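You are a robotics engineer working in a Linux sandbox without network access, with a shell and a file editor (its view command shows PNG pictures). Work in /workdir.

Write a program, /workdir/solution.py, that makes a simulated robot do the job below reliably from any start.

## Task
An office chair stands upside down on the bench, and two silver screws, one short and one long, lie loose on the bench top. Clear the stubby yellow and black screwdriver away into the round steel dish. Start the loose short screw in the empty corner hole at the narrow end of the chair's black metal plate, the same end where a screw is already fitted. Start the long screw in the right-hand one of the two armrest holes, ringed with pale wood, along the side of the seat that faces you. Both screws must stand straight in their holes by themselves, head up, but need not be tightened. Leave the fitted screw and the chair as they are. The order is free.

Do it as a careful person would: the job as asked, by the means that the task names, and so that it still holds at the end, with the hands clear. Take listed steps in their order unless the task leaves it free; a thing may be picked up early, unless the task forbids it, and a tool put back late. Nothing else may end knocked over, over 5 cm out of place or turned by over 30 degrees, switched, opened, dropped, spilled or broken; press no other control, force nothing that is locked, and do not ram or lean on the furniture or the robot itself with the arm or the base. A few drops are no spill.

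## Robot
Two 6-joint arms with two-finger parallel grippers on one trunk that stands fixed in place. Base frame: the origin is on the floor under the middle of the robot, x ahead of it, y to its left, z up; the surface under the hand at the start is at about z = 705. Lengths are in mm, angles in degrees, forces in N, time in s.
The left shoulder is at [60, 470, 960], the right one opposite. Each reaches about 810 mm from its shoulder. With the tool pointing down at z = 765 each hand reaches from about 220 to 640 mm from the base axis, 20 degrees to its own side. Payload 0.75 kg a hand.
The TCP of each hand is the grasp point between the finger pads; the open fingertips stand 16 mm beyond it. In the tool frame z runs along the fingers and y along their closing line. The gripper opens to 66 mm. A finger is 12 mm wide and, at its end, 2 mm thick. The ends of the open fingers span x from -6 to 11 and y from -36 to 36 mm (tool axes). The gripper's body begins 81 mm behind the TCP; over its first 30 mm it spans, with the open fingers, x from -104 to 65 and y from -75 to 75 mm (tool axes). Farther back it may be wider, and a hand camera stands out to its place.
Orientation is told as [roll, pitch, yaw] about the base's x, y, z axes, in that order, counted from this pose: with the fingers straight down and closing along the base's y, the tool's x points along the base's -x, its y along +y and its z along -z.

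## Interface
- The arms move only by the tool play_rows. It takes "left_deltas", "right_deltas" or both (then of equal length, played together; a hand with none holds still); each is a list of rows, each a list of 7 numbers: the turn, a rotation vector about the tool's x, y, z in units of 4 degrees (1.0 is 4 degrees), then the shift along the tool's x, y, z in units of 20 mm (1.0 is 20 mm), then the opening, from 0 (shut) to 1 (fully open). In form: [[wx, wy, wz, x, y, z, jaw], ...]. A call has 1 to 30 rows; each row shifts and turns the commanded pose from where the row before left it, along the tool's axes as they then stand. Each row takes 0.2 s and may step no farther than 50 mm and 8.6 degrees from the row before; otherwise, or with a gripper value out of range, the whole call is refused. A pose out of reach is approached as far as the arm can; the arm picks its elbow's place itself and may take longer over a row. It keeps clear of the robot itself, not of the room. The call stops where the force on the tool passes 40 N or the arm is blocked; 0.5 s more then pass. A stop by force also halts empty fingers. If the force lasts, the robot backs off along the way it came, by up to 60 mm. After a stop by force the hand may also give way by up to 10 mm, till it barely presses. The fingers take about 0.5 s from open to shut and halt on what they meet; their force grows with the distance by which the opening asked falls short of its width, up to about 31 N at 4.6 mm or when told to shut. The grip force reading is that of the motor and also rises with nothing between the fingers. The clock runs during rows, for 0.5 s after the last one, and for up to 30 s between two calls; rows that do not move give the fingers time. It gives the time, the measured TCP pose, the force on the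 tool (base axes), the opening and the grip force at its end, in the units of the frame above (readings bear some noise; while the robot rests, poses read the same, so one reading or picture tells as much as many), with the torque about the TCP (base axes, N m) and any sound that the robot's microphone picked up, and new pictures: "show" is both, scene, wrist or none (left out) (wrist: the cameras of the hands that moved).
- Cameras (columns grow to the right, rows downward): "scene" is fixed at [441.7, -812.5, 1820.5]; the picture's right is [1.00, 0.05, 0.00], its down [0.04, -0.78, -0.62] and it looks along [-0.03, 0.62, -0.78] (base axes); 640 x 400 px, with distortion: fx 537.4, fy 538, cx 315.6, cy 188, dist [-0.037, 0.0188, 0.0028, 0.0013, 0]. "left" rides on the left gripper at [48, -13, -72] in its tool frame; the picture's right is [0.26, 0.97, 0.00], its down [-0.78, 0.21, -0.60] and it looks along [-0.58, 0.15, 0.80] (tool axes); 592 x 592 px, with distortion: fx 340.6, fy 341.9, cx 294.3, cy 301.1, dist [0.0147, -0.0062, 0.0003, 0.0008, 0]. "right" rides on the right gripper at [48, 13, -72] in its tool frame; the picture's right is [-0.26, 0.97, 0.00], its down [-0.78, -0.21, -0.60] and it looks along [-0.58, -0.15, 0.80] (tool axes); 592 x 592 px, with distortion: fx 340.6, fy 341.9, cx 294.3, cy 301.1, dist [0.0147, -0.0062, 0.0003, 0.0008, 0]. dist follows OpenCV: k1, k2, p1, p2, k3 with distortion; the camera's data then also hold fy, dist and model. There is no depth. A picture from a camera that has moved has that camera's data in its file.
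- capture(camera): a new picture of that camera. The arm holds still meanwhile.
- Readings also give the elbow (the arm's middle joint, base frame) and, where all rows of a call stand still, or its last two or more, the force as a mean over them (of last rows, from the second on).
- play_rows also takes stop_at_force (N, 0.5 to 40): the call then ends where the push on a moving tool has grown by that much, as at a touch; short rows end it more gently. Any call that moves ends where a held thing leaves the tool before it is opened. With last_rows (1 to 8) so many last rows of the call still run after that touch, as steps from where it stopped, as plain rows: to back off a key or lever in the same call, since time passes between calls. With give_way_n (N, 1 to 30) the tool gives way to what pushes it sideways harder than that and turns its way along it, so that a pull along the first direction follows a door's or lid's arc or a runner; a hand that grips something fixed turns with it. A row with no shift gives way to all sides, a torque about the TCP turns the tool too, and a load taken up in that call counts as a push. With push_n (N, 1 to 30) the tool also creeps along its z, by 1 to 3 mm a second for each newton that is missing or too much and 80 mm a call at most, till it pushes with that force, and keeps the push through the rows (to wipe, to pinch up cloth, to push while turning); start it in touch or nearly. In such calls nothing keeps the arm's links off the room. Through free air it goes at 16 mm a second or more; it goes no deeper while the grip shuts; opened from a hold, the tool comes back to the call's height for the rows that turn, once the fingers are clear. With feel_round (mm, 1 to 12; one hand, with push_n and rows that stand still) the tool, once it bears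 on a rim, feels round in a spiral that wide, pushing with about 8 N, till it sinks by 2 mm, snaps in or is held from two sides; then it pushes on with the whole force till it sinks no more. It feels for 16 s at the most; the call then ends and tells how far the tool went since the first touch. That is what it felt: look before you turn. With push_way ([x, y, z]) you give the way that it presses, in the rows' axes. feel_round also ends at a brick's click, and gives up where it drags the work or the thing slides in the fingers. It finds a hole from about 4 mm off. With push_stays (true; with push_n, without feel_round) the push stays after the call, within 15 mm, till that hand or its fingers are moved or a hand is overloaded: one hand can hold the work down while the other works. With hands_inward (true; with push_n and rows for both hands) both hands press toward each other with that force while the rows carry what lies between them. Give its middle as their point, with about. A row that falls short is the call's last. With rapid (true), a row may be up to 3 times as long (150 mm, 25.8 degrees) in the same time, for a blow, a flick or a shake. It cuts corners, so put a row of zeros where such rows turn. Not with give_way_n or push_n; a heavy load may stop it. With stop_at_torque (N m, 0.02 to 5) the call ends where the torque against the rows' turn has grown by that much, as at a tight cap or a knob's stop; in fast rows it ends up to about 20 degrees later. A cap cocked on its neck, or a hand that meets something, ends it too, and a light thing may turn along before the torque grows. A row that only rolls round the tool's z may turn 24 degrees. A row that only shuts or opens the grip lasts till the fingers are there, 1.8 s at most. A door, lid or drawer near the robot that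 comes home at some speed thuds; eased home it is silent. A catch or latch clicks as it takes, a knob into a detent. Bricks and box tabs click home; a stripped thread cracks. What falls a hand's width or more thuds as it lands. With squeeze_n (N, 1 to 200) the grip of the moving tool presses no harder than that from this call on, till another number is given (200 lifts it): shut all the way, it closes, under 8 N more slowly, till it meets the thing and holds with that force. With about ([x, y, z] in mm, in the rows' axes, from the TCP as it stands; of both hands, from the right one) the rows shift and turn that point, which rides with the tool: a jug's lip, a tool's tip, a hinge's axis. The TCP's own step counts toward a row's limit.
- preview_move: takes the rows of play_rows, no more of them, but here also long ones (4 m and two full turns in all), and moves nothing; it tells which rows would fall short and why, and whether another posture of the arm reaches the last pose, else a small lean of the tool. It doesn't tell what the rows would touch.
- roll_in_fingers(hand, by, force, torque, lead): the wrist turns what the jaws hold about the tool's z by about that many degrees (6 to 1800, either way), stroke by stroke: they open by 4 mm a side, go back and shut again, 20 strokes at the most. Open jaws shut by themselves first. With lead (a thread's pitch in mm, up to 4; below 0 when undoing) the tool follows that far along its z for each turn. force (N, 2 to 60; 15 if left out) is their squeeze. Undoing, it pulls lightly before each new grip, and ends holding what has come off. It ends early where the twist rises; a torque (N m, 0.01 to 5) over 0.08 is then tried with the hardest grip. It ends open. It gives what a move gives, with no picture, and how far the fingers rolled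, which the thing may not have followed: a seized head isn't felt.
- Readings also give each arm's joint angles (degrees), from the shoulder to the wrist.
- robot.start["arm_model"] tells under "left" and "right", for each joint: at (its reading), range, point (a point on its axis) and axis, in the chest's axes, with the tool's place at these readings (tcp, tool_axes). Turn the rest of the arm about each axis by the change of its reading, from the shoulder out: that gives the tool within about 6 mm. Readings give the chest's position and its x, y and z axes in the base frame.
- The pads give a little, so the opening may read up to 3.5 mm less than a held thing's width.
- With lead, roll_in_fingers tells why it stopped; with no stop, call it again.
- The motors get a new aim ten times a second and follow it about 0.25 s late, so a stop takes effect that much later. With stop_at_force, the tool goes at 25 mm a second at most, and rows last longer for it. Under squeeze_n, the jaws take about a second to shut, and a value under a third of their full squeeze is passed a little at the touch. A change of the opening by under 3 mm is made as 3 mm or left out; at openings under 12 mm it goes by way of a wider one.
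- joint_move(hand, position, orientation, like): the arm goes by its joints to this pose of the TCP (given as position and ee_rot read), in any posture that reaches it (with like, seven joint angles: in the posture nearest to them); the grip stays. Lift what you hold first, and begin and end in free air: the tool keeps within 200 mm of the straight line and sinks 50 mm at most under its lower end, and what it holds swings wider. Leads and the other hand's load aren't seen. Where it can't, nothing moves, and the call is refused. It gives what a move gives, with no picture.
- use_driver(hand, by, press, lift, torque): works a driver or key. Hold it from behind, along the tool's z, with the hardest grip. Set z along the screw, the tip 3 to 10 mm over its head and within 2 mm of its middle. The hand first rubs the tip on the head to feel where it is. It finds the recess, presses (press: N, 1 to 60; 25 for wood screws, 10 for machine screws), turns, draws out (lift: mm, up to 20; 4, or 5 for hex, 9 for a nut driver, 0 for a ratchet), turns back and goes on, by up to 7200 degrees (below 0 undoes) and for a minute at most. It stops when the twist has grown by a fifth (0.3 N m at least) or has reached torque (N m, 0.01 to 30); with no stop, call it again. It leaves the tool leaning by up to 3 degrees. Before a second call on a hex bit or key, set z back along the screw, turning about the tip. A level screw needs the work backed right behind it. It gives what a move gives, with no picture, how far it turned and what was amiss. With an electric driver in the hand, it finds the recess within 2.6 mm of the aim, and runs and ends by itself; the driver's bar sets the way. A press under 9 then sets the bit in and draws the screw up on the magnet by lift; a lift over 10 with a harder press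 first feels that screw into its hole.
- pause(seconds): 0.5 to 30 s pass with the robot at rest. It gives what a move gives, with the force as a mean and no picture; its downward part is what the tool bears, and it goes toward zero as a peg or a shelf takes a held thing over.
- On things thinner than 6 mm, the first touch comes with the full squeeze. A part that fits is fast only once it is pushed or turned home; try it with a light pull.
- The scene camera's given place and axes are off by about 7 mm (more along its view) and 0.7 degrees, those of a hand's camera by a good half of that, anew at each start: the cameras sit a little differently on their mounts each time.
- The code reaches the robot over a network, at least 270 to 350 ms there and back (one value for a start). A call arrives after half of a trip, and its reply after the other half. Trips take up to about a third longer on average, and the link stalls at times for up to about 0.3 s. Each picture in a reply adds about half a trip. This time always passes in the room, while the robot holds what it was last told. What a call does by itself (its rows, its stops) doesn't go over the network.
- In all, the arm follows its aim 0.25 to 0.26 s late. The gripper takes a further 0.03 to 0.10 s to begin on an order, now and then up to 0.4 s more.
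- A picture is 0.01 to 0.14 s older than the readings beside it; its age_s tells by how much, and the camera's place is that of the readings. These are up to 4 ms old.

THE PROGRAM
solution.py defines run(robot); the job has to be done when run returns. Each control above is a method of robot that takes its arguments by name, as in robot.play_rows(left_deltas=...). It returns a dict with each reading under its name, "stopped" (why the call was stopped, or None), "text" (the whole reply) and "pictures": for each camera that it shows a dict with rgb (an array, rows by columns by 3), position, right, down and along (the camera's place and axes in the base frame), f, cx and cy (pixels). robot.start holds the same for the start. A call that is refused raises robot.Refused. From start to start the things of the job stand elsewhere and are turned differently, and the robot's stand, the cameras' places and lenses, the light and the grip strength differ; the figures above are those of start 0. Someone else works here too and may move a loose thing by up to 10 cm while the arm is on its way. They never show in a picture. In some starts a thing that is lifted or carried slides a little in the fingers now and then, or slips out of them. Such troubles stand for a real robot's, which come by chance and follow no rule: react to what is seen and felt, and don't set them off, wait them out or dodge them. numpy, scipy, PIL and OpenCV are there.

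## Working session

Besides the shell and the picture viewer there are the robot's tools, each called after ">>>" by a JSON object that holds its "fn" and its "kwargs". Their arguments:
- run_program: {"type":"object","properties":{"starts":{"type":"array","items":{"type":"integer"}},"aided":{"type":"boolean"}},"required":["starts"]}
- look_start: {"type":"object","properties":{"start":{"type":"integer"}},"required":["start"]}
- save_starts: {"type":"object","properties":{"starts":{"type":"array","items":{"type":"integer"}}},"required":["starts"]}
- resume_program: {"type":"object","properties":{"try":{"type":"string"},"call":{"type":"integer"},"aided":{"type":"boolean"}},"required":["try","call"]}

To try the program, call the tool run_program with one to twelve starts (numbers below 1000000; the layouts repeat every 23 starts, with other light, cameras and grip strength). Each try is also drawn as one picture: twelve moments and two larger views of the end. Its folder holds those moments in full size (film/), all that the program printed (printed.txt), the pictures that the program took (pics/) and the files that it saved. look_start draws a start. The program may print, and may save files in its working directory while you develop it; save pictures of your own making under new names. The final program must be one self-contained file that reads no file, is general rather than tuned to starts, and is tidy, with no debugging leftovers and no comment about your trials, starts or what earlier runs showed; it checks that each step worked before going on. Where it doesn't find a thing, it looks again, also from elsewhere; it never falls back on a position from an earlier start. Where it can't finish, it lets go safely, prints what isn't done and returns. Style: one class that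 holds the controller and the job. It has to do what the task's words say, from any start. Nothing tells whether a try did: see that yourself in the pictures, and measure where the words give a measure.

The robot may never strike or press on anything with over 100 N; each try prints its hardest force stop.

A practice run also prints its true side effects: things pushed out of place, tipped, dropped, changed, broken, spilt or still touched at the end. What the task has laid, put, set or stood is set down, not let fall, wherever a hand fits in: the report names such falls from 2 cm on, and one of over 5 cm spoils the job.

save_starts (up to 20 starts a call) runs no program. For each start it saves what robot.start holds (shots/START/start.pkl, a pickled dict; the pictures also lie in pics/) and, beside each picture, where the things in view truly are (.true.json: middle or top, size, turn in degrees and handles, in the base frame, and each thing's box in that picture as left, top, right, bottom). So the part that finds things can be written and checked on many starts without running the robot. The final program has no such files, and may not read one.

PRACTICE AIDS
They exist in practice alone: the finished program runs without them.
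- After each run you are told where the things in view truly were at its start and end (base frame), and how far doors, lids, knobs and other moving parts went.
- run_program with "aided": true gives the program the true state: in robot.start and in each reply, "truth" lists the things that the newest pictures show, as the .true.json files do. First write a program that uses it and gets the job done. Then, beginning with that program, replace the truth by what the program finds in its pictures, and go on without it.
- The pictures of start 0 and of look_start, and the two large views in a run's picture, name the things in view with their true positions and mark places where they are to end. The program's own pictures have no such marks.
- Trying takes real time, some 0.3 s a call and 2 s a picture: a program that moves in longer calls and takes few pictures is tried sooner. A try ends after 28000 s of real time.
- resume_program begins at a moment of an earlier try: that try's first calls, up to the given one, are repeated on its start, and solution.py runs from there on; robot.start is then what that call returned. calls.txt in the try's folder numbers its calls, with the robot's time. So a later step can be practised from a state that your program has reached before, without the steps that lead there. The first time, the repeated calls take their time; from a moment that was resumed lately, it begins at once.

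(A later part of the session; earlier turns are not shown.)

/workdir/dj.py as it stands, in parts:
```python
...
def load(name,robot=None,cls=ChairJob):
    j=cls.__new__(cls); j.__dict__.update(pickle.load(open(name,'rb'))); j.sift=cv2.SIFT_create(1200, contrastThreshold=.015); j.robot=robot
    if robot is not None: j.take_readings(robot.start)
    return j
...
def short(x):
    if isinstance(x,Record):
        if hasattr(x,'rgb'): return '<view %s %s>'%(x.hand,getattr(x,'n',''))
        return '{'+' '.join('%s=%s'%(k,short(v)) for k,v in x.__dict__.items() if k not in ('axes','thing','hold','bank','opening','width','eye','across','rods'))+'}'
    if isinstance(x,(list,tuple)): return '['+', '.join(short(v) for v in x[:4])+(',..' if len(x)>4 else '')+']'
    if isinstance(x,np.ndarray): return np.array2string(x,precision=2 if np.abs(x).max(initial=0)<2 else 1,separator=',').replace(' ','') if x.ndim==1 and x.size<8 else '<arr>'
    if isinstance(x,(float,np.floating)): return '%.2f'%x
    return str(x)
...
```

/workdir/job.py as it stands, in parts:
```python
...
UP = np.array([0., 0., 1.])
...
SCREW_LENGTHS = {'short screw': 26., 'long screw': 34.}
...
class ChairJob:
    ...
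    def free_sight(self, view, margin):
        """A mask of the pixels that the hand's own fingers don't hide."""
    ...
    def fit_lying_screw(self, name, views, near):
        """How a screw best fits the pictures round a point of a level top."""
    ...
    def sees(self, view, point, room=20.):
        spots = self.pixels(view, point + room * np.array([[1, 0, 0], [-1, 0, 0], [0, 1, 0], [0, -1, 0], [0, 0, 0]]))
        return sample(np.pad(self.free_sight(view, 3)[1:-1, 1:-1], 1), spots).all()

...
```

```bash
cd /workdir && cat parts/60_steps.py parts/70_screws.py
```

```text
    # ------------------------------------------------------------------ looking round

    def look_round(self, outlooks):
        """Pictures from both hands, drawn back over the slab."""
        return [self.remember(self.photograph(hand)) for hand in sorted(HANDS, key=lambda hand: hand != self.working)
                for outlook in outlooks if self.travel(hand, self.drawn_back(hand, *outlook))]

    def look_at(self, hands, target, elevation=80., azimuth=None, distance=85.):
        """A picture of a point from as near the wished side, height and distance as one of the hands can get, or None."""
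        azimuths, tilts, rolls, distances = combinations(range(0, 360, 12), range(0, 90, 10), (0, 45, 90, 180, -90, -45),
                                                         (85, 120, 170, 230))
        axes = leaning(azimuths, tilts, rolls)
        places = target - axes[..., 2] * distances[:, None]
        options = []
        for hand in hands:
            sight = target - places - axes @ self.arms[hand].camera_place
            wish = leaning(bearing(sight) if azimuth is None else azimuth, 90 - elevation)[..., 2]
            hidden = np.min([self.chair_distance(target - unit(sight) * back) for back in (30, 60, 100, 150)], axis=0) < 3
            cost = 5 * length(unit(sight) - wish) + np.abs(distances - distance) / 60 + np.abs(rolls) / 360 + 10 * hidden
            options.append(self.choose(hand, places, axes, cost + (hand != self.working) / 2, 0))
        for option in sorted(filter(None, options), key=lambda option: option.cost):
            if self.travel(option.hand, option.entry):
                return self.remember(self.photograph(option.hand))
        return None

    def survey(self):
        """Draws both hands back, calibrates them on the room, and finds the chair with its legs."""
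        for hand in HANDS:
            self.remember(self.view_from(hand, self.robot.start['pictures'][hand]))
            self.line_to(hand, np.r_[140, self.pose(hand)[0][1:]])
        for hand in HANDS:
            self.travel(hand, self.parked(hand))
        for outlooks in OUTLOOKS, MORE_OUTLOOKS:
            self.look_round(outlooks)
            self.calibrate()
            self.chair = self.find_chair()
            if self.chair:
                break
        else:
            raise RuntimeError('the chair was not found')
        for hand in HANDS:
            toward = bearing(self.chair.place - [190, -self.arms[hand].sign * 210, 0]) * self.arms[hand].sign
            if self.travel(hand, self.drawn_back(hand, (190, 210, 1000), toward, 62)):
                self.remember(self.photograph(hand))
        turn, score = self.find_legs()
        if score > .05:
            self.chair.rods = np.vstack([CHAIR_RODS] + [self.leg(turn + 72 * k) for k in range(5)])
        self.last_seen = dict.fromkeys(('dish', 'screwdriver', *SCREW_LENGTHS), (self.chair.place * [.5, .5, 0] + self.bench * UP))
        for dish in self.find_dish(self.views):
            self.last_seen['dish'] = dish.place
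        things = self.find('screwdriver', self.views, self.on_chair(np.array([-100, 0, 0])), 250)
        things += self.find_screws(self.views, np.array([420, 0, self.bench]), 450)
        for thing in sorted(things, key=lambda thing: thing.score):
            self.last_seen[thing.name] = thing.place

    def on_chair(self, spot):
        return self.chair.place + self.chair.axes @ spot

    def locate(self, name):
        """Finds a loose thing by a close look: where it was last seen, or else where a new look round suggests."""
        near = self.last_seen[name]
        for outlooks in None, OUTLOOKS, MORE_OUTLOOKS:
            guesses = [thing.place for thing in self.find(name, self.look_round(outlooks), near, 320)] if outlooks else [near]
            for guess, elevation in product(guesses[:3], (80, 55)):
                view = self.look_at(HANDS, guess, elevation, distance=200 if name == 'dish' else 85)
                found = self.find(name, [view], guess, 130) if view else []
                if found:
                    self.last_seen[name] = found[0].place
                    return found[0]
        raise RuntimeError(f'the {name} was not found')

    def locate_hole(self, name):
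        """Finds a screw's hole where the lines of sight from several close looks cross."""
        near = self.on_chair(HOLES[name])
        sights = []
        for elevation, azimuth in (60, None), (40, -35), (40, 35), (55, -60), (55, 60), (45, 0):
            view = self.look_at(HANDS, near, elevation, azimuth and self.chair.heading + azimuth)
            sight = view and self.find_hole(name, view, near, 25)
            for earlier in sights if sight else ():
                place, miss = self.crossing([earlier, sight])
                if miss < 1.5 and length(earlier.way - sight.way) > .3 and abs(place[2] - near[2]) < 10:
                    return Record(place=place, depth=BORE_DEPTH + HOLES[name][2])
            if sight:
                sights.append(sight)
                near = sights[0].place
        raise RuntimeError(f'the hole for the {name} was not found')

    # ------------------------------------------------------------------ moving what lies on a top

    @staticmethod
    def grasp_axes(direction, pitch, bank, roll):
        """Tool axes that close across a lying thing, leaning along it by the pitch and sideways by the bank."""
        return about_z(direction) @ about_x(bank) @ leaning(0., pitch, roll)

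    @staticmethod
    def grasp_places(middle, axes, level, opening):
        """Where the TCP has to be for the pads to take a thing round this middle, with the fingertips just on the top."""
        places = middle - 4 * axes[..., 2] + 3.5 * axes[..., 2:, 0] * axes[..., 0]
        lowest = places[..., 2] + 16 * axes[..., 2, 2] - np.abs(axes[..., 2, :2]) @ [6, opening / 2 + 2]
        return places + axes[..., 2] * (np.maximum(level - lowest, 0) / axes[..., 2, 2])[..., None]

    def plan_transfer(self, thing, spots, directions, cost):
        """The hand and poses that best take a lying thing and lay it down with its grip at one of the spots."""
        banks = np.linspace(-thing.bank, thing.bank, 7)
        index, end_banks = combinations(range(len(spots)), banks)
        index = index.astype(int)
        plans = []
        for hand, pitch, roll in product(HANDS, (0, -12, 12, -24, 24, -36, 36), (0, 180)):
            axes = self.grasp_axes(thing.heading, pitch, banks, roll)
            places = self.grasp_places(thing.grip, axes, thing.place[2], thing.opening)
            take = self.choose(hand, places, axes, np.abs(banks) / 6 + abs(pitch) / 15)
            if take:
                axes = self.grasp_axes(directions[index], pitch, end_banks, roll)
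                places = spots[index] - axes @ ((thing.grip - take.place) @ take.axes)
                leave = self.choose(hand, places, axes, cost[index] + np.abs(end_banks) / 6)
                plans += [(take, leave)] if leave else []
        if not plans:
            raise RuntimeError(f'no hand can move the {thing.name}')
        return min(plans, key=lambda plan: plan[0].cost + plan[1].cost)

    def pick_up(self, thing, take):
        """Grips and lifts a lying thing, after a last look from just above it; returns how it is held, or None."""
        hand = take.hand
        if not self.travel(hand, take.entry):
            return None
        self.set_jaws(hand, thing.opening)
        self.line_to(hand, take.place + 40 * UP, take.axes)
        found = self.find(thing.name, [self.photograph(hand)], thing.place, 20)
        turn = wrap(found[0].heading - thing.heading) if found else 180
        height = None
        if abs(turn) < 20 and length(found[0].grip - thing.grip) < 25:
            thing, axes = found[0], about_z(turn) @ take.axes
            place = self.grasp_places(thing.grip, axes, thing.place[2], thing.opening)
            height = self.come_down(hand, place, axes, 7 if thing.name in SCREW_LENGTHS else 1)
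        if height is not None and height < 9:
            place, axes = self.pose(hand)
            if abs(self.set_jaws(hand, 0) / thing.width - 1) < .2:
                self.taken_from = Record(hand=hand, place=place, axes=axes, thing=thing,
                                         entry=self.joints_for(hand, place + RISE * UP, axes))
                self.lift(hand, RISE)
                return self.hold_of(thing, place - height * UP, axes) if self.still_held() else None
            self.set_jaws(hand, thing.opening)
        self.withdraw(hand)
        return None

    @staticmethod
    def hold_of(thing, place, axes):
        """A thing's grip in the tool's axes, and a screw's tip and axis, once the pads have centred it."""
        hold = Record(name=thing.name, grip=(thing.grip - place) @ axes * [1, 0, 1])
        if thing.name in SCREW_LENGTHS:
            hold.axis = unit(thing.axis @ axes * [1, 0, 1])
            hold.tip = hold.grip - hold.axis * (SCREW_LENGTHS[thing.name] - HEAD_HEIGHT / 2)
        return hold

    def still_held(self):
        """Whether the fingers still have what they took; if not, it is to be looked for under the hand."""
        hand, thing = self.taken_from.hand, self.taken_from.thing
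        self.play(hand, [self.still_row(hand)] * 2)
        if self.width(hand) > .25 * thing.width:
            return True
        self.last_seen[thing.name] = np.r_[self.pose(hand)[0][:2], thing.place[2]]
        self.withdraw(hand)
        return False

    def carry(self, goal):
        """Takes the held thing to the posture above a pose; tells whether it got there, and lays it back if it can't."""
        for _ in range(3):
            arrived = self.travel(goal.hand, goal.entry)
            if not self.still_held():
                return False
            if arrived:
                return True
        self.put_back()
        return False

    def lay_down(self, leave, thing):
        """Lowers the held thing till it lies, and lets go of it."""
        self.come_down(leave.hand, leave.place, leave.axes, 8)
        self.last_seen[thing.name] = np.r_[self.pose(leave.hand)[0][:2], leave.place[2] - 15]
        self.set_jaws(leave.hand, thing.width + 14)
        self.withdraw(leave.hand)

    def put_back(self):
        """Lays what is held where it was taken from or, if the way there is barred, on what is under the hand."""
        leave = self.taken_from
        if not self.travel(leave.hand, leave.entry):
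            place, axes = self.pose(leave.hand)
            level = self.bench + SEAT_THICKNESS * self.lies_at(place, np.inf, 0)
            leave = Record(hand=leave.hand, place=np.r_[place[:2], level + 25], axes=axes, thing=leave.thing)
        self.lay_down(leave, leave.thing)

    def withdraw(self, hand):
        """Lifts the empty hand clear and opens it."""
        self.taken_from = None
        place = self.pose(hand)[0]
        level = self.bench + SEAT_THICKNESS * self.lies_at(place, np.inf, 20)
        self.lift(hand, max(level + RISE + 20 - place[2], 0))
        self.set_jaws(hand, FULL_OPENING)

    def clear_driver(self):
        """Lays the stubby screwdriver in the middle of the dish, and sees that it lies there."""
        for _ in range(8):
            dish, driver = self.locate('dish'), self.locate('screwdriver')
            if length((driver.place + BELLY * heading(driver.heading) - dish.place)[:2]) < DISH_RADIUS / 2:
                return
            directions = np.arange(0., 360, 15)
            spots = dish.place + (DISH_FLOOR + HANDLE_RADIUS) * UP - .8 * BELLY * heading(directions)
            take, leave = self.plan_transfer(driver, spots, directions, np.zeros(len(spots)))
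            if self.pick_up(driver, take) and self.carry(leave):
                found = self.find_dish([self.photograph(leave.hand)])
                if found and length(found[0].place - dish.place) < 15:
                    leave.place = leave.place + found[0].place - dish.place
                    self.lay_down(leave, driver)
                else:
                    self.put_back()
        raise RuntimeError('it would not stay in the dish')

    # ------------------------------------------------------------------ starting the screws

    @staticmethod
    def upright(axes, hold):
        """The nearest tool axes with which the held screw stands head up."""
        return rotation(np.degrees(np.cross(axes @ hold.axis, UP))) @ axes

    def slanted_grasps(self, screw, grips, directions):
        """The poses that take a screw by its head with the shank standing out ahead of the fingers, in the camera's sight."""
        axes = self.grasp_axes(directions, SLANT, 0., 180.)
        return self.grasp_places(grips, axes, grips[..., 2] - (screw.grip - screw.place)[2], screw.opening), axes

    def plan_insertions(self, name):
        """For each hand that can set a screw in its hole, the best pose, with the hold that a slanted grasp gives.

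        If a leg of the chair is in the way of both, the berth that the legs are given is narrowed.
        """
        hole, screw = self.holes[name], self.lying_screw(name, np.zeros(3), 0.)
        hold = self.hold_of(screw, *self.slanted_grasps(screw, screw.grip, 0.))
        azimuths = np.arange(-120., 121, 2)
        axes = self.upright(leaning(azimuths, 85 - SLANT), hold)
        places = hole.place - hole.depth * UP - axes @ hold.tip
        for self.chair.berth in LEG_BERTH, LEG_BERTH / 2, 0.:
            plans = [self.choose(hand, places, axes, np.abs(azimuths - bearing(hole.place - arm.shoulder)) / 30, 60.)
                     for hand, arm in self.arms.items()]
            if any(plans):
                return sorted(filter(None, plans), key=lambda plan: plan.cost)
        raise RuntimeError('no hand reaches its hole')

    def lay_handy(self, screw, hand):
        """Lays a screw where and how this hand can take it at a slant, between things that are on the bench too."""
        other = next(self.last_seen[name] for name in SCREW_LENGTHS if name != screw.name)
        corners = np.array([screw.place if screw.place[2] < self.bench + 20 else other, self.chair.place, self.last_seen['dish']])
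        spots = self.random.dirichlet([2, .7, .7], 200) @ (corners * [1, 1, 0]) + (self.bench + (screw.grip - screw.place)[2]) * UP
        spots = spots[(self.chair_distance(spots) > 60) & (length(spots - other) > 70) & (length(spots - corners[2]) > DISH_RADIUS + 50)]
        index, directions = combinations(range(min(len(spots), 60)), range(-120, 121, 15))
        spots = spots[index.astype(int)]
        cost = np.max([self.rate(hand, *self.slanted_grasps(screw, spots, directions + turn), RISE) for turn in (-12, 12)], axis=0)
        cost += length(spots - screw.grip) / 100
        best = np.argsort(cost)[:60]
        take, leave = self.plan_transfer(screw, spots[best], directions[best], cost[best])
        if self.pick_up(screw, take) and self.carry(leave):
            self.lay_down(leave, screw)

    def take_screw(self, name, plans):
        """Takes a lying screw at a slant, if need be after laying it handier; returns the plan for that hand and the hold."""
        for _ in range(3):
            screw = self.locate(name)
            for plan in plans:
                take = self.choose(plan.hand, *self.slanted_grasps(screw, screw.grip[None], np.array([screw.heading])), np.zeros(1))
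                if take and take.cost < 4 and plan.cost < plans[0].cost + 3:
                    return plan, self.pick_up(screw, take)
            self.lay_handy(screw, plans[0].hand)
        return plans[0], None

    def hover(self, plan, hold, spot):
        """Holds the screw upright with its tip at a spot, and takes from a picture how it now sits in the fingers."""
        hand = plan.hand
        axes = self.upright(plan.axes, hold)
        self.line_to(hand, spot - axes @ hold.tip, axes, step=10)
        view = self.photograph(hand)
        place, axes = self.pose(hand)
        fit = self.fit_upright_screw(hold.name, view, place + axes @ hold.tip, axes @ hold.axis)
        hold.tip, hold.axis = (fit.tip - place) @ axes, fit.axis @ axes
        return view if fit.score > .08 else None

    def slide_in(self, hand, hold, target, forward):
        """Slides the tip, lightly pressed, to a target and a little beyond, and follows it down where it drops."""
        hole = self.holes[hold.name]
        ahead = (self.where(hand, hold.tip) - target) @ forward
        heights = []
        for _ in range(45):
            tip = self.where(hand, hold.tip)
            heights.append(tip[2])
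            if len(heights) > 3 and max(heights[-4:]) - tip[2] > .7:
                step = -UP
            elif target[2] - tip[2] > hole.depth - 1.5:
                return self.shift(hand, 2.5 * UP)
            elif ahead < 2:
                ahead += .3
                step = np.r_[.7 * (target + ahead * forward - tip)[:2], -.2]
            else:
                break
            if not self.shift(hand, step):
                break
        return False

    def set_in(self, plan, hold):
        """Brings the held screw's tip into its hole and down to the bottom; tells whether it is there."""
        hand, hole = plan.hand, self.holes[hold.name]
        outward = heading(bearing(hole.place - self.arms[hand].shoulder))
        top = None
        self.hover(plan, hold, hole.place + 30 * UP - 6 * outward)
        for aside in 0, 0, .7, -.7, 0, 1.4, -1.4, 0:
            view = self.hover(plan, hold, hole.place + 13 * UP - (7 if top is None else 4) * outward)
            if not self.still_held():
                return False
            sight = view and self.find_hole(hold.name, view, hole.place, 10)
            if not sight:
                continue
            forward = heading(bearing(sight.way))
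            target = sight.eye + sight.way * ((top or hole.place[2]) - sight.eye[2]) / sight.way[2] + aside * np.cross(UP, forward)
            start = target - (1.5 * forward if top else 6.5 * forward)
            height = self.come_down(hand, start, self.upright(plan.axes, hold), 4 if top else 6, hold.tip)
            if top is None and height is not None and abs(height) < 6:
                top = start[2] + height
                hole.place = sight.eye + sight.way * (top - sight.eye[2]) / sight.way[2]
            elif top and height is not None and self.slide_in(hand, hold, target, forward):
                return True
            self.lift(hand, 15)
        return False

    def release(self, hand):
        """Lets go of a standing screw and draws the fingers back from it."""
        self.set_jaws(hand, 20)
        self.set_jaws(hand, 36)
        place, axes = self.pose(hand)
        self.line_to(hand, place - 20 * axes[:, 2] + 20 * UP, step=8)
        self.withdraw(hand)

    def inspect(self, name):
        """The axis of the screw that stands in this hole, from looks from several sides; None if none stands there."""
        hole = self.holes[name]
        fits, misses = [], 0
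        for azimuth in -40, 40, -70, 70, 0:
            view = self.look_at(HANDS, hole.place + 10 * UP, 30, self.chair.heading + azimuth)
            fit = view and self.fit_upright_screw(name, view, hole.place - hole.depth * UP, UP, hole.depth)
            if fit and fit.score > .08 and abs(fit.raised) < 3.5:
                fits.append(fit)
            else:
                misses += 1
            sides = np.array([fit.across for fit in fits])
            if misses > 2 or (len(fits) > 1 and np.linalg.svd(sides)[1][1] > .45):
                break
        if len(fits) < 2:
            return None
        return unit(UP + np.linalg.lstsq(sides, np.tan(np.radians([fit.lean for fit in fits])), rcond=.1)[0])

    def start_screw(self, name):
        """Stands a screw in its hole, and sees that it stands straight there by itself."""
        hole = self.holes[name] = self.locate_hole(name)
        plans = self.plan_insertions(name)
        for _ in range(6):
            plan, hold = self.take_screw(name, plans)
            if not hold or not self.carry(plan):
                continue
            if not self.set_in(plan, hold):
                if self.taken_from:
                    self.put_back()
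                continue
            self.release(plan.hand)
            axis = self.inspect(name)
            if axis is not None:
                return
            self.last_seen[name] = hole.place
        raise RuntimeError('it would not stand in its hole')
```

```bash
cd /workdir && cat dj.py ed.py solution.py mk.sh
```

```text
import sys,pickle,time,os
from job import *
import job
np.set_printoptions(suppress=True,linewidth=200,precision=2)
class Fake:
    def __init__(s,start): s.start=start
def dump(j,name='state.pkl'):
    d={k:v for k,v in j.__dict__.items() if k not in ('robot','sift') and not callable(v)}
    pickle.dump(d,open(name,'wb'))
def load(name,robot=None,cls=ChairJob):
    j=cls.__new__(cls); j.__dict__.update(pickle.load(open(name,'rb'))); j.sift=cv2.SIFT_create(1200, contrastThreshold=.015); j.robot=robot
    if robot is not None: j.take_readings(robot.start)
    return j
def draw(j,view,tip,axis,parts,half=40,z=5,centre=None):
    sight=unit(tip+12*axis-j.camera(view.hand,view.joints)[0]); ac=unit(np.cross(axis,sight)); bk=np.cross(ac,axis)*np.sign(axis@sight)
    al,r,an=parts.reshape(-1,3).T[...,None]; P=tip+al*axis+r*(np.cos(np.radians(an))*ac+np.sin(np.radians(an))*bk)
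    return mark(j,view,P,tip+14*axis if centre is None else centre,half,z)
def mark(j,view,P,centre,half=40,z=5,text=''):
    u=j.pixels(view,P); c=np.round(j.pixels(view,centre)).astype(int)-half
    M=np.array([[z,0,-c[0]*z],[0,z,-c[1]*z]],float); im=cv2.warpAffine(view.rgb[...,::-1],M,(int(2*half*z),int(2*half*z)),flags=cv2.INTER_CUBIC)
    for p in (u-c)*z: cv2.circle(im,tuple(np.round(p).astype(int)),1,(0,0,255),-1)
    cv2.putText(im,text,(3,14),0,.5,(0,255,0))
    return im
def view_of(j,path,width=66):
    import json
    d=json.load(open(path[:-4]+'.json')); hand='left' if 'left' in os.path.basename(path) else 'right'; arm=j.arms[hand]
    R=rotation(rotation_vector(np.c_[d['right'],d['down'],d['along']]))@arm.camera_axes.T; p=np.array(d['position'])-R@arm.camera_place
    d['rgb']=cv2.imread(path)[...,::-1].copy(); v=j.view_from(hand,d); v.joints=j.joints_for(hand,p,R); v.width=width
    return v
import contextlib,traceback,functools
def short(x):
    if isinstance(x,Record):
        if hasattr(x,'rgb'): return '<view %s %s>'%(x.hand,getattr(x,'n',''))
        return '{'+' '.join('%s=%s'%(k,short(v)) for k,v in x.__dict__.items() if k not in ('axes','thing','hold','bank','opening','width','eye','across','rods'))+'}'
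    if isinstance(x,(list,tuple)): return '['+', '.join(short(v) for v in x[:4])+(',..' if len(x)>4 else '')+']'
    if isinstance(x,np.ndarray): return np.array2string(x,precision=2 if np.abs(x).max(initial=0)<2 else 1,separator=',').replace(' ','') if x.ndim==1 and x.size<8 else '<arr>'
    if isinstance(x,(float,np.floating)): return '%.2f'%x
    return str(x)
TRACE='survey find locate locate_hole plan_transfer pick_up carry lay_down put_back clear_driver plan_insertions lay_handy take_screw hover slide_in set_in release inspect start_screw come_down find_hole fit_upright_screw set_jaws calibrate find_dish regrip'.split()
class Dev(ChairJob):
    depth=0
    def __init__(s,robot):
        s.all=[]; s.calls=0; s.steps=[]; super().__init__(robot)
    def take_readings(s,reply):
        super().take_readings(reply); s.calls+=1
        if reply.get('stopped'): print('  '*s.depth+'!!STOP',reply['stopped'],flush=True)
    def view_from(s,hand,picture):
        v=super().view_from(hand,picture); v.n=len(s.all); v.errors=s.arms[hand].errors; v.truth=s.reply.get('truth'); s.all.append(v); return v
    def travel(s,hand,goal):
        r=super().travel(hand,goal)
        if not r: print('  '*s.depth+'!!travel failed',hand,short(goal),short(s.joints(hand)),flush=True)
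        return r
    def shift(s,hand,offset):
        r=super().shift(hand,offset); s.steps.append((s.calls-1,hand,offset,s.pose(hand),s.arms[hand].lead,s.reply[hand+'_ft_force'])); return r
    def mark(s,name):
        dump(s,'at_%s.pkl'%name); print('MARK',name,'call',s.calls-1,flush=True)
def traced(name):
    f=getattr(ChairJob,name)
    def g(s,*a,**k):
        d=s.depth; s.depth+=1; t=time.time(); big=name in('locate','locate_hole','pick_up','set_in','inspect','lay_handy','clear_driver','start_screw','release')
        if big: print('  '*d+'>%s %s @%d'%(name,short(a[0]) if a and isinstance(a[0],str) else '',s.calls-1),flush=True)
        try: r=f(s,*a,**k)
        finally: s.depth=d
        args={'find':a[:2],'find_hole':a[1:2],'fit_upright_screw':a[1:2],'come_down':a[1:2],'set_jaws':a[1:2]}.get(name,())
        print('  '*d+'%s%s = %s @%d %.0fs'%(name,short(args) if args else '',short(r),s.calls-1,time.time()-t),flush=True); return r
    return g
for n in TRACE:
    if hasattr(ChairJob,n): setattr(Dev,n,traced(n))
def dev_run(robot,body,state=None):
    t=time.time()
    with contextlib.redirect_stdout(open('log.txt','w')):
        j=load(state,robot,Dev) if state else Dev(robot)
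        if state: j.calls-=1; j.depth=0
        try: body(j)
        except Exception: traceback.print_exc(file=sys.stdout)
        sys.stdout.flush()
    print('%.0f s'%(time.time()-t)); dump(j)
def sub(p,old,new,n=1):
    s=open(p).read(); assert old in s,(p,old); open(p,'w').write(s.replace(old,new,n))
def cut(p,first,last,new):
    s=open(p).read(); a=s.index(first); b=s.index(last,a) if last else len(s); open(p,'w').write(s[:a]+new+s[b:])
H,K,M,P,C,F,S,T=['parts/%s.py'%n for n in ('00_head','10_kin','20_motion','30_plan','40_cam','50_find','60_steps','70_screws')]
import sys; sys.path.insert(0,'/workdir')
from dj import *
def body(j):
    j.survey(); j.mark('survey'); j.clear_driver(); j.calibrate(); j.mark('driver')
    j.obstacles=[(j.last_seen['dish']+38*UP,DISH_RADIUS)]
    for name in SCREW_LENGTHS:
        try: j.start_screw(name)
        except RuntimeError as e: print('FAILED',e)
        j.mark(name[:-6])
def run(robot): dev_run(robot,body)
cat /workdir/parts/*.py > /workdir/job.py
```

```bash
cd /workdir && cut -c1-230 runs/029_start1/log.txt | sed -n 1,75p
```

```text
  calibrate = None @30 0s
  find_dish = [{name=dish place=[258.,-156.,705.] score=0.53}] @35 2s
  find[screwdriver, [<view left 0>, <view right 1>, <view right 2>, <view right 3>,..]] = [{name=screwdriver place=[440.5,-61.3,785.] heading=232 score=3.99 grip=[440.5,-61.3,800.5]}] @35 1s
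survey = None @35 88s
MARK survey call 35
>clear_driver  @35
  >locate dish @35
      find_dish = [{name=dish place=[260.,-156.,705.] score=0.55}] @37 1s
    find[dish, [<view right 16>]] = [{name=dish place=[260.,-156.,705.] score=0.55}] @37 1s
  locate = {name=dish place=[260.,-156.,705.] score=0.55} @37 12s
  >locate screwdriver @37
    find[screwdriver, [<view right 17>]] = [{name=screwdriver place=[446.5,-44.8,785.] heading=328 score=4.52 grip=[446.5,-44.8,800.5]}] @40 0s
  locate = {name=screwdriver place=[446.5,-44.8,785.] heading=328 score=4.52 grip=[446.5,-44.8,800.5]} @40 10s
  plan_transfer = [{hand=right place=[445.3,-46.7,808.4] cost=3.03 entry=[46.6,37.1,67.9,3.6,59.3,77.2]}, {hand=right place=[268.,-169.9,733.7] cost=0.00 entry=[55.3,18.,116.,0.,46.,-64.7]}] @40 0s
  >pick_up  @40
    set_jaws[54.00] = 54.00 @43 1s
    find[screwdriver, [<view right 18>]] = [{name=screwdriver place=[446.5,-46.3,785.] heading=324 score=4.49 grip=[446.5,-46.3,800.5]}] @45 0s
    come_down[[445.2,-48.1,808.4]] = -1.72 @51 5s
    set_jaws[0] = 32.60 @52 2s
  pick_up = {name=screwdriver grip=[-0.3,0.,8.2]} @54 20s
  carry = True @56 7s
  find_dish = [{name=dish place=[260.,-156.,705.] score=0.28}] @57 1s
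    come_down[[268.,-169.9,733.7]] = -1.17 @76 22s
    set_jaws[45.00] = 44.60 @77 1s
    set_jaws[66.00] = 65.70 @79 1s
  lay_down = None @79 25s
  >locate dish @79
      find_dish = [{name=dish place=[260.,-156.,705.] score=0.56}] @81 1s
    find[dish, [<view right 20>]] = [{name=dish place=[260.,-156.,705.] score=0.56}] @81 1s
  locate = {name=dish place=[260.,-156.,705.] score=0.56} @81 8s
  >locate screwdriver @81
    find[screwdriver, [<view right 21>]] = [{name=screwdriver place=[276.9,-164.8,705.] heading=120 score=4.79 grip=[276.9,-164.8,720.5]}] @83 0s
  locate = {name=screwdriver place=[276.9,-164.8,705.] heading=120 score=4.79 grip=[276.9,-164.8,720.5]} @83 5s
clear_driver = None @83 89s
calibrate = None @83 0s
MARK driver call 83
>start_screw short screw @83
  >locate_hole short screw @83
    find_hole[<view left 22>] = {way=[0.59,-0.01,-0.81] place=[590.1,74.4,788.] score=0.86} @86 0s
    find_hole[<view left 23>] = {way=[0.55,-0.49,-0.68] place=[590.3,73.4,788.] score=0.78} @88 0s
  locate_hole = {place=[589.1,74.4,789.4] depth=8.00} @88 19s
  plan_insertions = [{hand=left place=[585.1,82.7,811.2] cost=1.64 entry=[29.,44.7,69.8,49.,34.,-69.]}] @88 0s
    >locate short screw @88
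      find[short screw, [<view left 24>]] = [{name=short screw place=[313.9,165.4,705.] heading=59.55 score=0.21 tip=[320.4,176.5,708.] axis=[-0.5,-0.85,0.15] grip=[308.4,156.,711.6]}] @90 1s
    locate = {name=short screw place=[313.9,165.4,705.] heading=59.55 score=0.21 tip=[320.4,176.5,708.] axis=[-0.5,-0.85,0.15] grip=[308.4,156.,711.6]} @90 7s
    >pick_up  @90
      set_jaws[30.00] = 30.00 @92 1s
      find[short screw, [<view left 25>]] = [] @94 0s
      set_jaws[66.00] = 66.00 @96 1s
    pick_up = None @96 8s
  take_screw = [{hand=left place=[585.1,82.7,811.2] cost=1.64 entry=[29.,44.7,69.8,49.,34.,-69.]}, None] @96 15s
    >locate short screw @96
      find[short screw, [<view left 26>]] = [{name=short screw place=[313.9,164.7,705.] heading=59.80 score=0.20 tip=[320.4,175.8,708.] axis=[-0.5,-0.85,0.15] grip=[308.4,155.3,711.6]}] @98 1s
    locate = {name=short screw place=[313.9,164.7,705.] heading=59.80 score=0.20 tip=[320.4,175.8,708.] axis=[-0.5,-0.85,0.15] grip=[308.4,155.3,711.6]} @98 4s
    >pick_up  @98
      set_jaws[30.00] = 30.00 @100 1s
      find[short screw, [<view left 27>]] = [] @102 0s
      set_jaws[66.00] = 66.00 @104 1s
    pick_up = None @104 8s
  take_screw = [{hand=left place=[585.1,82.7,811.2] cost=1.64 entry=[29.,44.7,69.8,49.,34.,-69.]}, None] @104 12s
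    >locate short screw @104
      find[short screw, [<view left 28>]] = [{name=short screw place=[314.1,165.3,705.] heading=58.39 score=0.23 tip=[320.9,176.3,708.] axis=[-0.52,-0.84,0.15] grip=[308.4,156.1,711.6]}] @106 1s
    locate = {name=short screw place=[314.1,165.3,705.] heading=58.39 score=0.23 tip=[320.9,176.3,708.] axis=[-0.52,-0.84,0.15] grip=[308.4,156.1,711.6]} @106 4s
    >pick_up  @106
      set_jaws[30.00] = 30.00 @108 1s
      find[short screw, [<view left 29>]] = [] @110 0s
      set_jaws[66.00] = 66.00 @112 1s
    pick_up = None @112 8s
  take_screw = [{hand=left place=[585.1,82.7,811.2] cost=1.64 entry=[29.,44.7,69.8,49.,34.,-69.]}, None] @112 12s
    >locate short screw @112
      find[short screw, [<view left 30>]] = [{name=short screw place=[313.5,164.9,705.] heading=59.15 score=0.20 tip=[320.1,175.9,708.] axis=[-0.51,-0.85,0.15] grip=[307.9,155.5,711.6]}] @114 1s
    locate = {name=short screw place=[313.5,164.9,705.] heading=59.15 score=0.20 tip=[320.1,175.9,708.] axis=[-0.51,-0.85,0.15] grip=[307.9,155.5,711.6]} @114 3s
    >pick_up  @114
      set_jaws[30.00] = 30.00 @116 1s
      find[short screw, [<view left 31>]] = [] @118 0s
```

```bash
cd /workdir && cat > t16.py <<'E'
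from dj import *
j=load('runs/029_start1/state.pkl')
ims=[]
for n in (24,25,26,27):
    v=j.all[n]; im=v.rgb[...,::-1].copy(); m=j.free_sight(v,3); im[m==0]=im[m==0]//2+60
    cv2.putText(im,str(n),(5,20),0,.7,(0,255,0),2); ims.append(cv2.resize(im,(450,450)))
cv2.imwrite('m.png',np.vstack([np.hstack(ims[:2]),np.hstack(ims[2:])]))
print(j.all[25].truth)
E
python3 t16.py | cut -c1-1500; cat tr.py mont.py crop.py
```

```text
[{'name': 'stubby screwdriver', 'centre': [268.0, -148.0, 725.0], 'size': [31.0, 31.0, 98.0], 'yaw': 121.0, 'tilt': 90, 'foot_top_z': [709.0, 740.0]}, {'name': 'screw dish', 'centre': [264.0, -156.0, 718.0], 'size': [138.0, 138.0, 26.0], 'yaw': -110.0, 'tilt': 0, 'foot_top_z': [705.0, 731.0]}, {'name': 'short screw', 'centre': [314.0, 169.0, 710.0], 'size': [13.0, 13.0, 26.0], 'yaw': 0.0, 'tilt': 81, 'foot_top_z': [700.0, 720.0]}, {'name': 'near left plate hole', 'top': [591.0, 80.0, 780.0], 'size': [7.0, 7.0], 'yaw': -102.0}, {'name': 'long screw', 'centre': [285.0, 86.0, 710.0], 'size': [13.0, 13.0, 34.0], 'yaw': -90.0, 'tilt': 84, 'foot_top_z': [700.0, 720.0]}, {'name': 'near right armrest hole', 'top': [460.0, -65.0, 780.0], 'size': [7.0, 7.0], 'yaw': -102.0}, {'name': 'chair seat', 'centre': [668.0, -13.0, 745.0], 'size': [518.0, 502.0, 80.0], 'yaw': -102.0, 'tilt': 0, 'foot_top_z': [705.0, 785.0]}, {'name': 'tilt mechanism', 'centre': [650.0, -21.0, 803.0], 'size': [227.0, 216.0, 35.0], 'yaw': -90.0, 'tilt': 0, 'foot_top_z': [785.0, 820.0]}, {'name': 'red screwdriver', 'centre': [644.0, 143.0, 800.0], 'size': [30.0, 30.0, 215.0], 'yaw': 174.0, 'tilt': 90, 'foot_top_z': [785.0, 815.0]}, {'name': 'tilt housing', 'centre': [650.0, -34.0, 840.0], 'moves': 'turns', 'axis': [-1.0, 0.0, 0.0], 'pivot': [650.0, -40.0, 806.0], 'now': -0.0, 'shut_open': [0.0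, 12.0]}, {'name': 'short screw', 'centre': [709.0, 80.0, 779.0], 'size': [13.0, 13.0, 26.0], 'yaw': -82.0, 'tilt': 0, 'foot_
import json,numpy as np
LAY={'A':([700,-27],0),'B':([650,-27],0),'C':([650,-77],0),'D':([650,-127],0),'E':([700,73],0),'F':([546.5,-302],-45)}
OF={}
for k,v in dict(A=(0,3,7,15),B=(1,8),C=(2,6,11,12,16,18,19,22),D=(9,10,13,21),E=(4,17),F=(5,14,20)).items():
    for s in v: OF[s]=k
def lay(n):
    s=int(str(n).split('start')[-1].strip('/')); return LAY[OF[s%23]]
def W(n,p):
    c,a=lay(n); a=np.radians(a); p=np.array(p,float); R=np.array([[np.cos(a),-np.sin(a),0],[np.sin(a),np.cos(a),0],[0,0,1]])
    return (p-[700,-27,0])@R.T+[*c,0]
import sys,cv2,numpy as np
def mont(files,out,cols=3,size=None):
    ims=[cv2.imread(f) if isinstance(f,str) else f for f in files]
    H=max(i.shape[0] for i in ims);W=max(i.shape[1] for i in ims)
    ims=[cv2.copyMakeBorder(i,0,H-i.shape[0],0,W-i.shape[1],cv2.BORDER_CONSTANT) for i in ims]
    while len(ims)%cols: ims.append(ims[0]*0)
    m=np.vstack([np.hstack(ims[i:i+cols]) for i in range(0,len(ims),cols)])
    if size: m=cv2.resize(m,None,fx=size,fy=size,interpolation=cv2.INTER_AREA if size<1 else cv2.INTER_CUBIC)
    cv2.imwrite(out,m)
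if __name__=='__main__':
    mont(sys.argv[3:],'/workdir/m.png',int(sys.argv[1]),float(sys.argv[2]))
import sys,cv2,numpy as np
x0,y0,x1,y1,sc,cols=map(float,sys.argv[1:7]); ims=[]
for f in sys.argv[7:]:
    im=cv2.resize(cv2.imread(f)[int(y0):int(y1),int(x0):int(x1)],None,fx=sc,fy=sc,interpolation=cv2.INTER_CUBIC); cv2.putText(im,f.split('/')[-1][:-4],(3,14),0,.5,(0,255,0)); ims.append(im)
cols=int(cols)
while len(ims)%cols: ims.append(ims[0]*0)
cv2.imwrite('/workdir/m.png',np.vstack([np.hstack(ims[i:i+cols]) for i in range(0,len(ims),cols)]))
```

View /workdir/m.png

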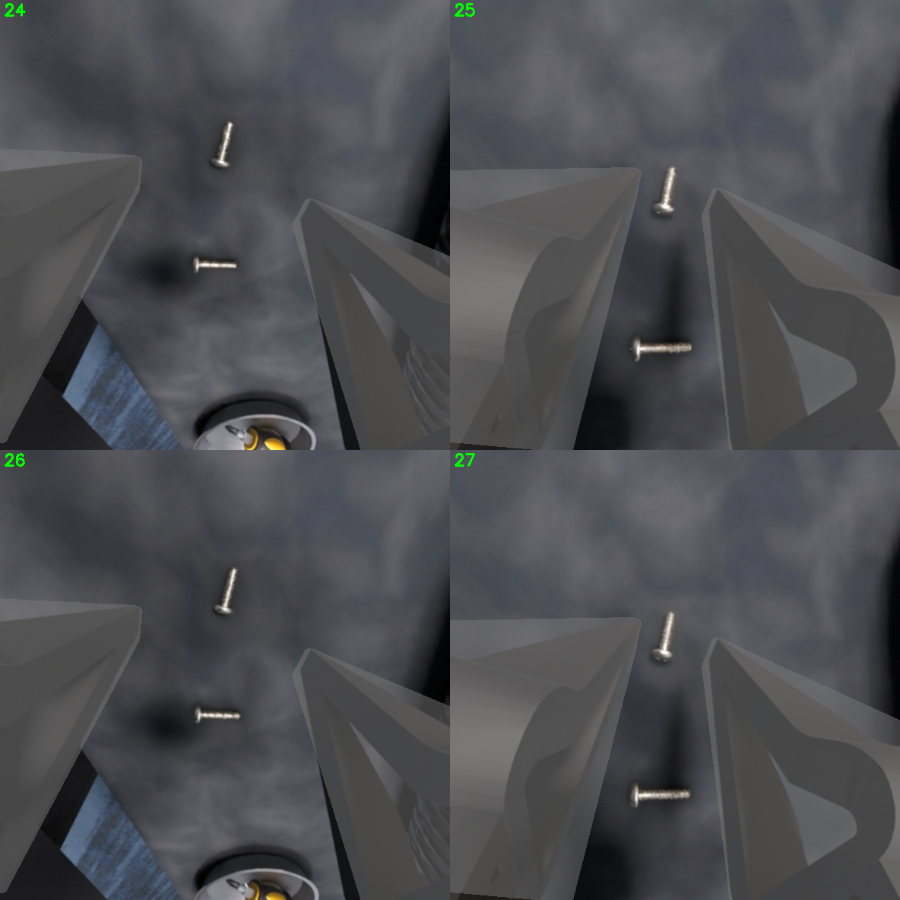

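```bash
cd /workdir && cat > t16.py <<'E'
from dj import *
j=load('runs/029_start1/state.pkl')
for n in (25,27,29):
    v=j.all[n]; p=np.array([313.9,165.4,705.])
    print([j.sees(v,p+4*UP,r) for r in (20,15,10,5)])
    for name in SCREW_LENGTHS: print(short(j.fit_lying_screw(name,[v],p)))
E
python3 t16.py; grep -n "long screw @" runs/029_start1/log.txt | head -3; awk '/>start_screw long/{f=1} f' runs/029_start1/log.txt | cut -c1-200 | head -60
```

```text
[np.False_, np.True_, np.True_, np.True_]
{name=short screw place=[313.8,165.1,705.] heading=58.78 score=0.15 tip=[320.5,176.1,708.] axis=[-0.51,-0.85,0.15] grip=[308.2,155.8,711.6]}
{name=long screw place=[316.8,169.7,705.] heading=58.30 score=0.09 tip=[325.7,184.1,708.] axis=[-0.52,-0.85,0.11] grip=[309.,157.,711.6]}
[np.False_, np.True_, np.True_, np.True_]
{name=short screw place=[313.6,164.9,705.] heading=59.41 score=0.13 tip=[320.2,176.,708.] axis=[-0.5,-0.85,0.15] grip=[308.1,155.5,711.6]}
{name=long screw place=[311.7,161.5,705.] heading=60.08 score=0.08 tip=[320.1,176.1,708.] axis=[-0.5,-0.86,0.11] grip=[304.3,148.5,711.6]}
[np.False_, np.True_, np.True_, np.True_]
{name=short screw place=[313.9,164.8,705.] heading=60.92 score=0.14 tip=[320.2,176.,708.] axis=[-0.48,-0.86,0.15] grip=[308.6,155.3,711.6]}
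{name=long screw place=[316.9,169.8,705.] heading=59.29 score=0.08 tip=[325.5,184.3,708.] axis=[-0.51,-0.85,0.11] grip=[309.3,156.9,711.6]}
99:>start_screw long screw @136
100:  >locate_hole long screw @136
105:    >locate long screw @141
>start_screw long screw @136
  >locate_hole long screw @136
    find_hole[<view right 36>] = {way=[0.5,0.05,-0.87] place=[455.2,-67.3,785.] score=0.89} @139 0s
    find_hole[<view right 37>] = {way=[0.56,-0.49,-0.66] place=[454.4,-65.1,785.] score=0.91} @141 0s
  locate_hole = {place=[456.7,-67.1,782.2] depth=5.00} @141 22s
  plan_insertions = [{hand=left place=[448.2,-63.,814.7] cost=1.01 entry=[61.7,45.6,68.5,-52.6,33.9,72.3]}, {hand=right place=[447.6,-69.4,814.7] cost=1.14 entry=[56.6,29.8,98.6,-72.7,32.7,100.5]}] @1
    >locate long screw @141
      find[long screw, [<view right 38>]] = [{name=long screw place=[281.7,87.7,705.] heading=-22.67 score=0.20 tip=[297.3,81.2,708.] axis=[-0.92,0.38,0.11] grip=[267.9,93.4,711.6]}] @143 0s
    locate = {name=long screw place=[281.7,87.7,705.] heading=-22.67 score=0.20 tip=[297.3,81.2,708.] axis=[-0.92,0.38,0.11] grip=[267.9,93.4,711.6]} @143 6s
    >lay_handy  @143
      plan_transfer = [{hand=left place=[267.9,93.4,721.] cost=1.50 entry=[61.1,28.8,100.1,-0.,51.1,38.4]}, {hand=left place=[283.9,85.4,721.] cost=4.06 entry=[59.8,31.,96.1,-0.,53.,134.8]}] @143 0s
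      >pick_up  @143
        set_jaws[30.00] = 30.00 @146 1s
        find[long screw, [<view left 39>]] = [] @148 0s
        set_jaws[66.00] = 66.00 @150 1s
      pick_up = None @150 17s
    lay_handy = None @150 18s
    >locate long screw @150
      find[long screw, [<view left 40>]] = [{name=long screw place=[283.3,84.2,705.] heading=-23.04 score=0.25 tip=[298.9,77.6,708.] axis=[-0.91,0.39,0.11] grip=[269.6,90.,711.6]}] @152 0s
    locate = {name=long screw place=[283.3,84.2,705.] heading=-23.04 score=0.25 tip=[298.9,77.6,708.] axis=[-0.91,0.39,0.11] grip=[269.6,90.,711.6]} @152 5s
    >lay_handy  @152
      plan_transfer = [{hand=left place=[269.6,90.,721.] cost=1.50 entry=[61.1,29.3,99.1,-0.,51.6,38.1]}, {hand=left place=[283.4,82.5,721.] cost=4.17 entry=[60.1,31.3,95.4,-0.,53.3,135.1]}] @152 0s
      >pick_up  @152
        set_jaws[30.00] = 30.00 @154 1s
        find[long screw, [<view left 41>]] = [] @156 0s
        set_jaws[66.00] = 66.00 @158 1s
      pick_up = None @158 11s
    lay_handy = None @158 11s
    >locate long screw @158
      find[long screw, [<view left 42>]] = [{name=long screw place=[283.2,84.1,705.] heading=-23.79 score=0.27 tip=[298.6,77.2,708.] axis=[-0.91,0.4,0.11] grip=[269.5,90.1,711.6]}] @160 1s
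    locate = {name=long screw place=[283.2,84.1,705.] heading=-23.79 score=0.27 tip=[298.6,77.2,708.] axis=[-0.91,0.4,0.11] grip=[269.5,90.1,711.6]} @160 5s
    >lay_handy  @160
      plan_transfer = [{hand=left place=[269.5,90.1,721.] cost=1.50 entry=[61.1,29.3,99.1,-0.,51.6,37.4]}, {hand=left place=[284.9,83.5,721.] cost=4.17 entry=[59.8,31.3,95.5,-0.,53.2,134.8]}] @160 0s
      >pick_up  @160
        set_jaws[30.00] = 30.00 @162 1s
        find[long screw, [<view left 43>]] = [] @164 0s
        set_jaws[66.00] = 66.00 @166 2s
      pick_up = None @166 11s
    lay_handy = None @166 11s
  take_screw = [{hand=left place=[448.2,-63.,814.7] cost=1.01 entry=[61.7,45.6,68.5,-52.6,33.9,72.3]}, None] @166 56s
    >locate long screw @166
      find[long screw, [<view left 44>]] = [{name=long screw place=[283.5,84.2,705.] heading=-23.98 score=0.25 tip=[298.9,77.3,708.] axis=[-0.91,0.4,0.11] grip=[269.9,90.2,711.6]}] @168 0s
    locate = {name=long screw place=[283.5,84.2,705.] heading=-23.98 score=0.25 tip=[298.9,77.3,708.] axis=[-0.91,0.4,0.11] grip=[269.9,90.2,711.6]} @168 5s
    >lay_handy  @168
      plan_transfer = [{hand=left place=[269.9,90.2,721.] cost=1.50 entry=[61.1,29.3,99.1,-0.,51.6,37.1]}, {hand=left place=[284.4,83.4,721.] cost=4.16 entry=[59.9,31.3,95.5,-0.,53.2,134.9]}] @168 0s
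      >pick_up  @168
        set_jaws[30.00] = 30.00 @170 1s
        find[long screw, [<view left 45>]] = [] @172 0s
        set_jaws[66.00] = 66.00 @174 2s
      pick_up = None @174 10s
    lay_handy = None @174 10s
    >locate long screw @174
      find[long screw, [<view left 46>]] = [{name=long screw place=[283.3,84.1,705.] heading=-23.57 score=0.26 tip=[298.7,77.3,708.] axis=[-0.91,0.4,0.11] grip=[269.6,90.,711.6]}] @176 0s
    locate = {name=long screw place=[283.3,84.1,705.] heading=-23.57 score=0.26 tip=[298.7,77.3,708.] axis=[-0.91,0.4,0.11] grip=[269.6,90.,711.6]} @176 5s
    >lay_handy  @176
      plan_transfer = [{hand=left place=[269.6,90.,721.] cost=1.50 entry=[61.1,29.3,99.1,-0.,51.6,37.6]}, {hand=left place=[283.6,80.2,721.] cost=4.32 entry=[60.2,31.6,94.8,-0.,53.5,135.2]}] @176 0s
      >pick_up  @176
        set_jaws[30.00] = 30.00 @178 1s
        find[long screw, [<view left 47>]] = [] @180 0s
        set_jaws[66.00] = 66.00 @182 1s
```

```bash
cd /workdir && grep MARK runs/029_start9/log.txt; awk '/>start_screw short/{f=1} f' runs/029_start9/log.txt | grep -v "set_jaws\[66\|>locate\|^ *locate =" | cut -c1-170 | head -50
```

```text
MARK survey call 35
MARK driver call 100
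MARK short call 445
MARK long call 596
>start_screw short screw @100
    find_hole[<view right 22>] = {way=[0.18,0.45,-0.88] place=[588.9,-25.4,788.] score=0.91} @103 0s
    find_hole[<view left 23>] = {way=[0.7,-0.47,-0.53] place=[587.9,-22.,788.] score=0.90} @107 0s
  locate_hole = {place=[589.8,-23.9,786.] depth=8.00} @107 25s
  plan_insertions = [{hand=right place=[580.9,-26.4,807.8] cost=2.83 entry=[46.7,51.,58.4,-41.2,34.8,57.6]}, {hand=left place=[582.9,-17.7,807.8] cost=4.16 entry=[43.3,54
      find[short screw, [<view left 24>]] = [{name=short screw place=[311.5,67.7,705.] heading=60.34 score=0.21 tip=[317.8,78.9,708.] axis=[-0.49,-0.86,0.15] grip=[306.1,
    >pick_up  @109
      set_jaws[30.00] = 29.90 @111 1s
      find[short screw, [<view left 25>]] = [] @113 0s
    pick_up = None @115 9s
  take_screw = [{hand=left place=[582.9,-17.7,807.8] cost=4.16 entry=[43.3,54.8,51.,-2.1,26.9,2.7]}, None] @115 15s
      find[short screw, [<view left 26>]] = [{name=short screw place=[311.4,68.2,705.] heading=59.13 score=0.19 tip=[318.,79.2,708.] axis=[-0.51,-0.85,0.15] grip=[305.8,5
    >pick_up  @117
      set_jaws[30.00] = 29.90 @119 1s
      find[short screw, [<view left 27>]] = [] @121 0s
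    pick_up = None @123 8s
  take_screw = [{hand=left place=[582.9,-17.7,807.8] cost=4.16 entry=[43.3,54.8,51.,-2.1,26.9,2.7]}, None] @123 12s
      find[short screw, [<view left 28>]] = [{name=short screw place=[311.3,67.9,705.] heading=59.04 score=0.22 tip=[317.9,79.,708.] axis=[-0.51,-0.85,0.15] grip=[305.7,5
    >pick_up  @125
      set_jaws[30.00] = 29.90 @127 1s
      find[short screw, [<view left 29>]] = [] @129 0s
    pick_up = None @131 8s
  take_screw = [{hand=left place=[582.9,-17.7,807.8] cost=4.16 entry=[43.3,54.8,51.,-2.1,26.9,2.7]}, None] @131 12s
      find[short screw, [<view left 30>]] = [{name=short screw place=[311.4,67.9,705.] heading=58.56 score=0.21 tip=[318.1,78.9,708.] axis=[-0.52,-0.84,0.15] grip=[305.7,
    >pick_up  @133
      set_jaws[30.00] = 29.90 @135 1s
      find[short screw, [<view left 31>]] = [] @137 0s
    pick_up = None @139 8s
  take_screw = [{hand=left place=[582.9,-17.7,807.8] cost=4.16 entry=[43.3,54.8,51.,-2.1,26.9,2.7]}, None] @139 12s
      find[short screw, [<view left 32>]] = [{name=short screw place=[311.5,68.1,705.] heading=60.31 score=0.20 tip=[317.8,79.3,708.] axis=[-0.49,-0.86,0.15] grip=[306.1,
    >pick_up  @141
      set_jaws[30.00] = 29.90 @143 1s
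      find[short screw, [<view left 33>]] = [] @145 0s
    pick_up = None @147 8s
  take_screw = [{hand=left place=[582.9,-17.7,807.8] cost=4.16 entry=[43.3,54.8,51.,-2.1,26.9,2.7]}, None] @147 12s
      find[short screw, [<view left 34>]] = [{name=short screw place=[311.2,68.,705.] heading=59.94 score=0.21 tip=[317.7,79.1,708.] axis=[-0.5,-0.86,0.15] grip=[305.8,58
    >pick_up  @149
      set_jaws[30.00] = 29.90 @151 1s
      find[short screw, [<view left 35>]] = [{name=short screw place=[311.6,68.3,705.] heading=60.11 score=0.14 tip=[318.,79.4,708.] axis=[-0.49,-0.86,0.15] grip=[306.1,5
      come_down[[304.,55.1,721.6]] = -1.44 @175 18s
      set_jaws[0] = 11.70 @176 2s
    pick_up = {name=short screw grip=[-1.4,-0.,11.1] axis=[-0.74,0.,-0.67] tip=[16.3,-0.,27.2]} @178 30s
  take_screw = [{hand=left place=[582.9,-17.7,807.8] cost=4.16 entry=[43.3,54.8,51.,-2.1,26.9,2.7]}, {name=short screw grip=[-1.4,-0.,11.1] axis=[-0.74,0.,-0.67] tip=[16.
  carry = True @180 7s
  >set_in  @180
      fit_upright_screw[<view left 36>] = {tip=[585.7,-17.7,814.7] axis=[-0.03,-0.04,1.] aside=0.21 raised=-2.31 lean=-2.70 score=0.16} @182 0s
    hover = <view left 36> @182 4s
      fit_upright_screw[<view left 37>] = {tip=[585.4,-18.8,798.8] axis=[0.,0.,1.] aside=0.03 raised=3.37 lean=0.24 score=0.18} @184 0s
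    hover = <view left 37> @184 4s
    find_hole[<view left 37>] = {way=[0.7,-0.53,-0.48] place=[590.8,-24.5,786.] score=0.87} @185 0s
```

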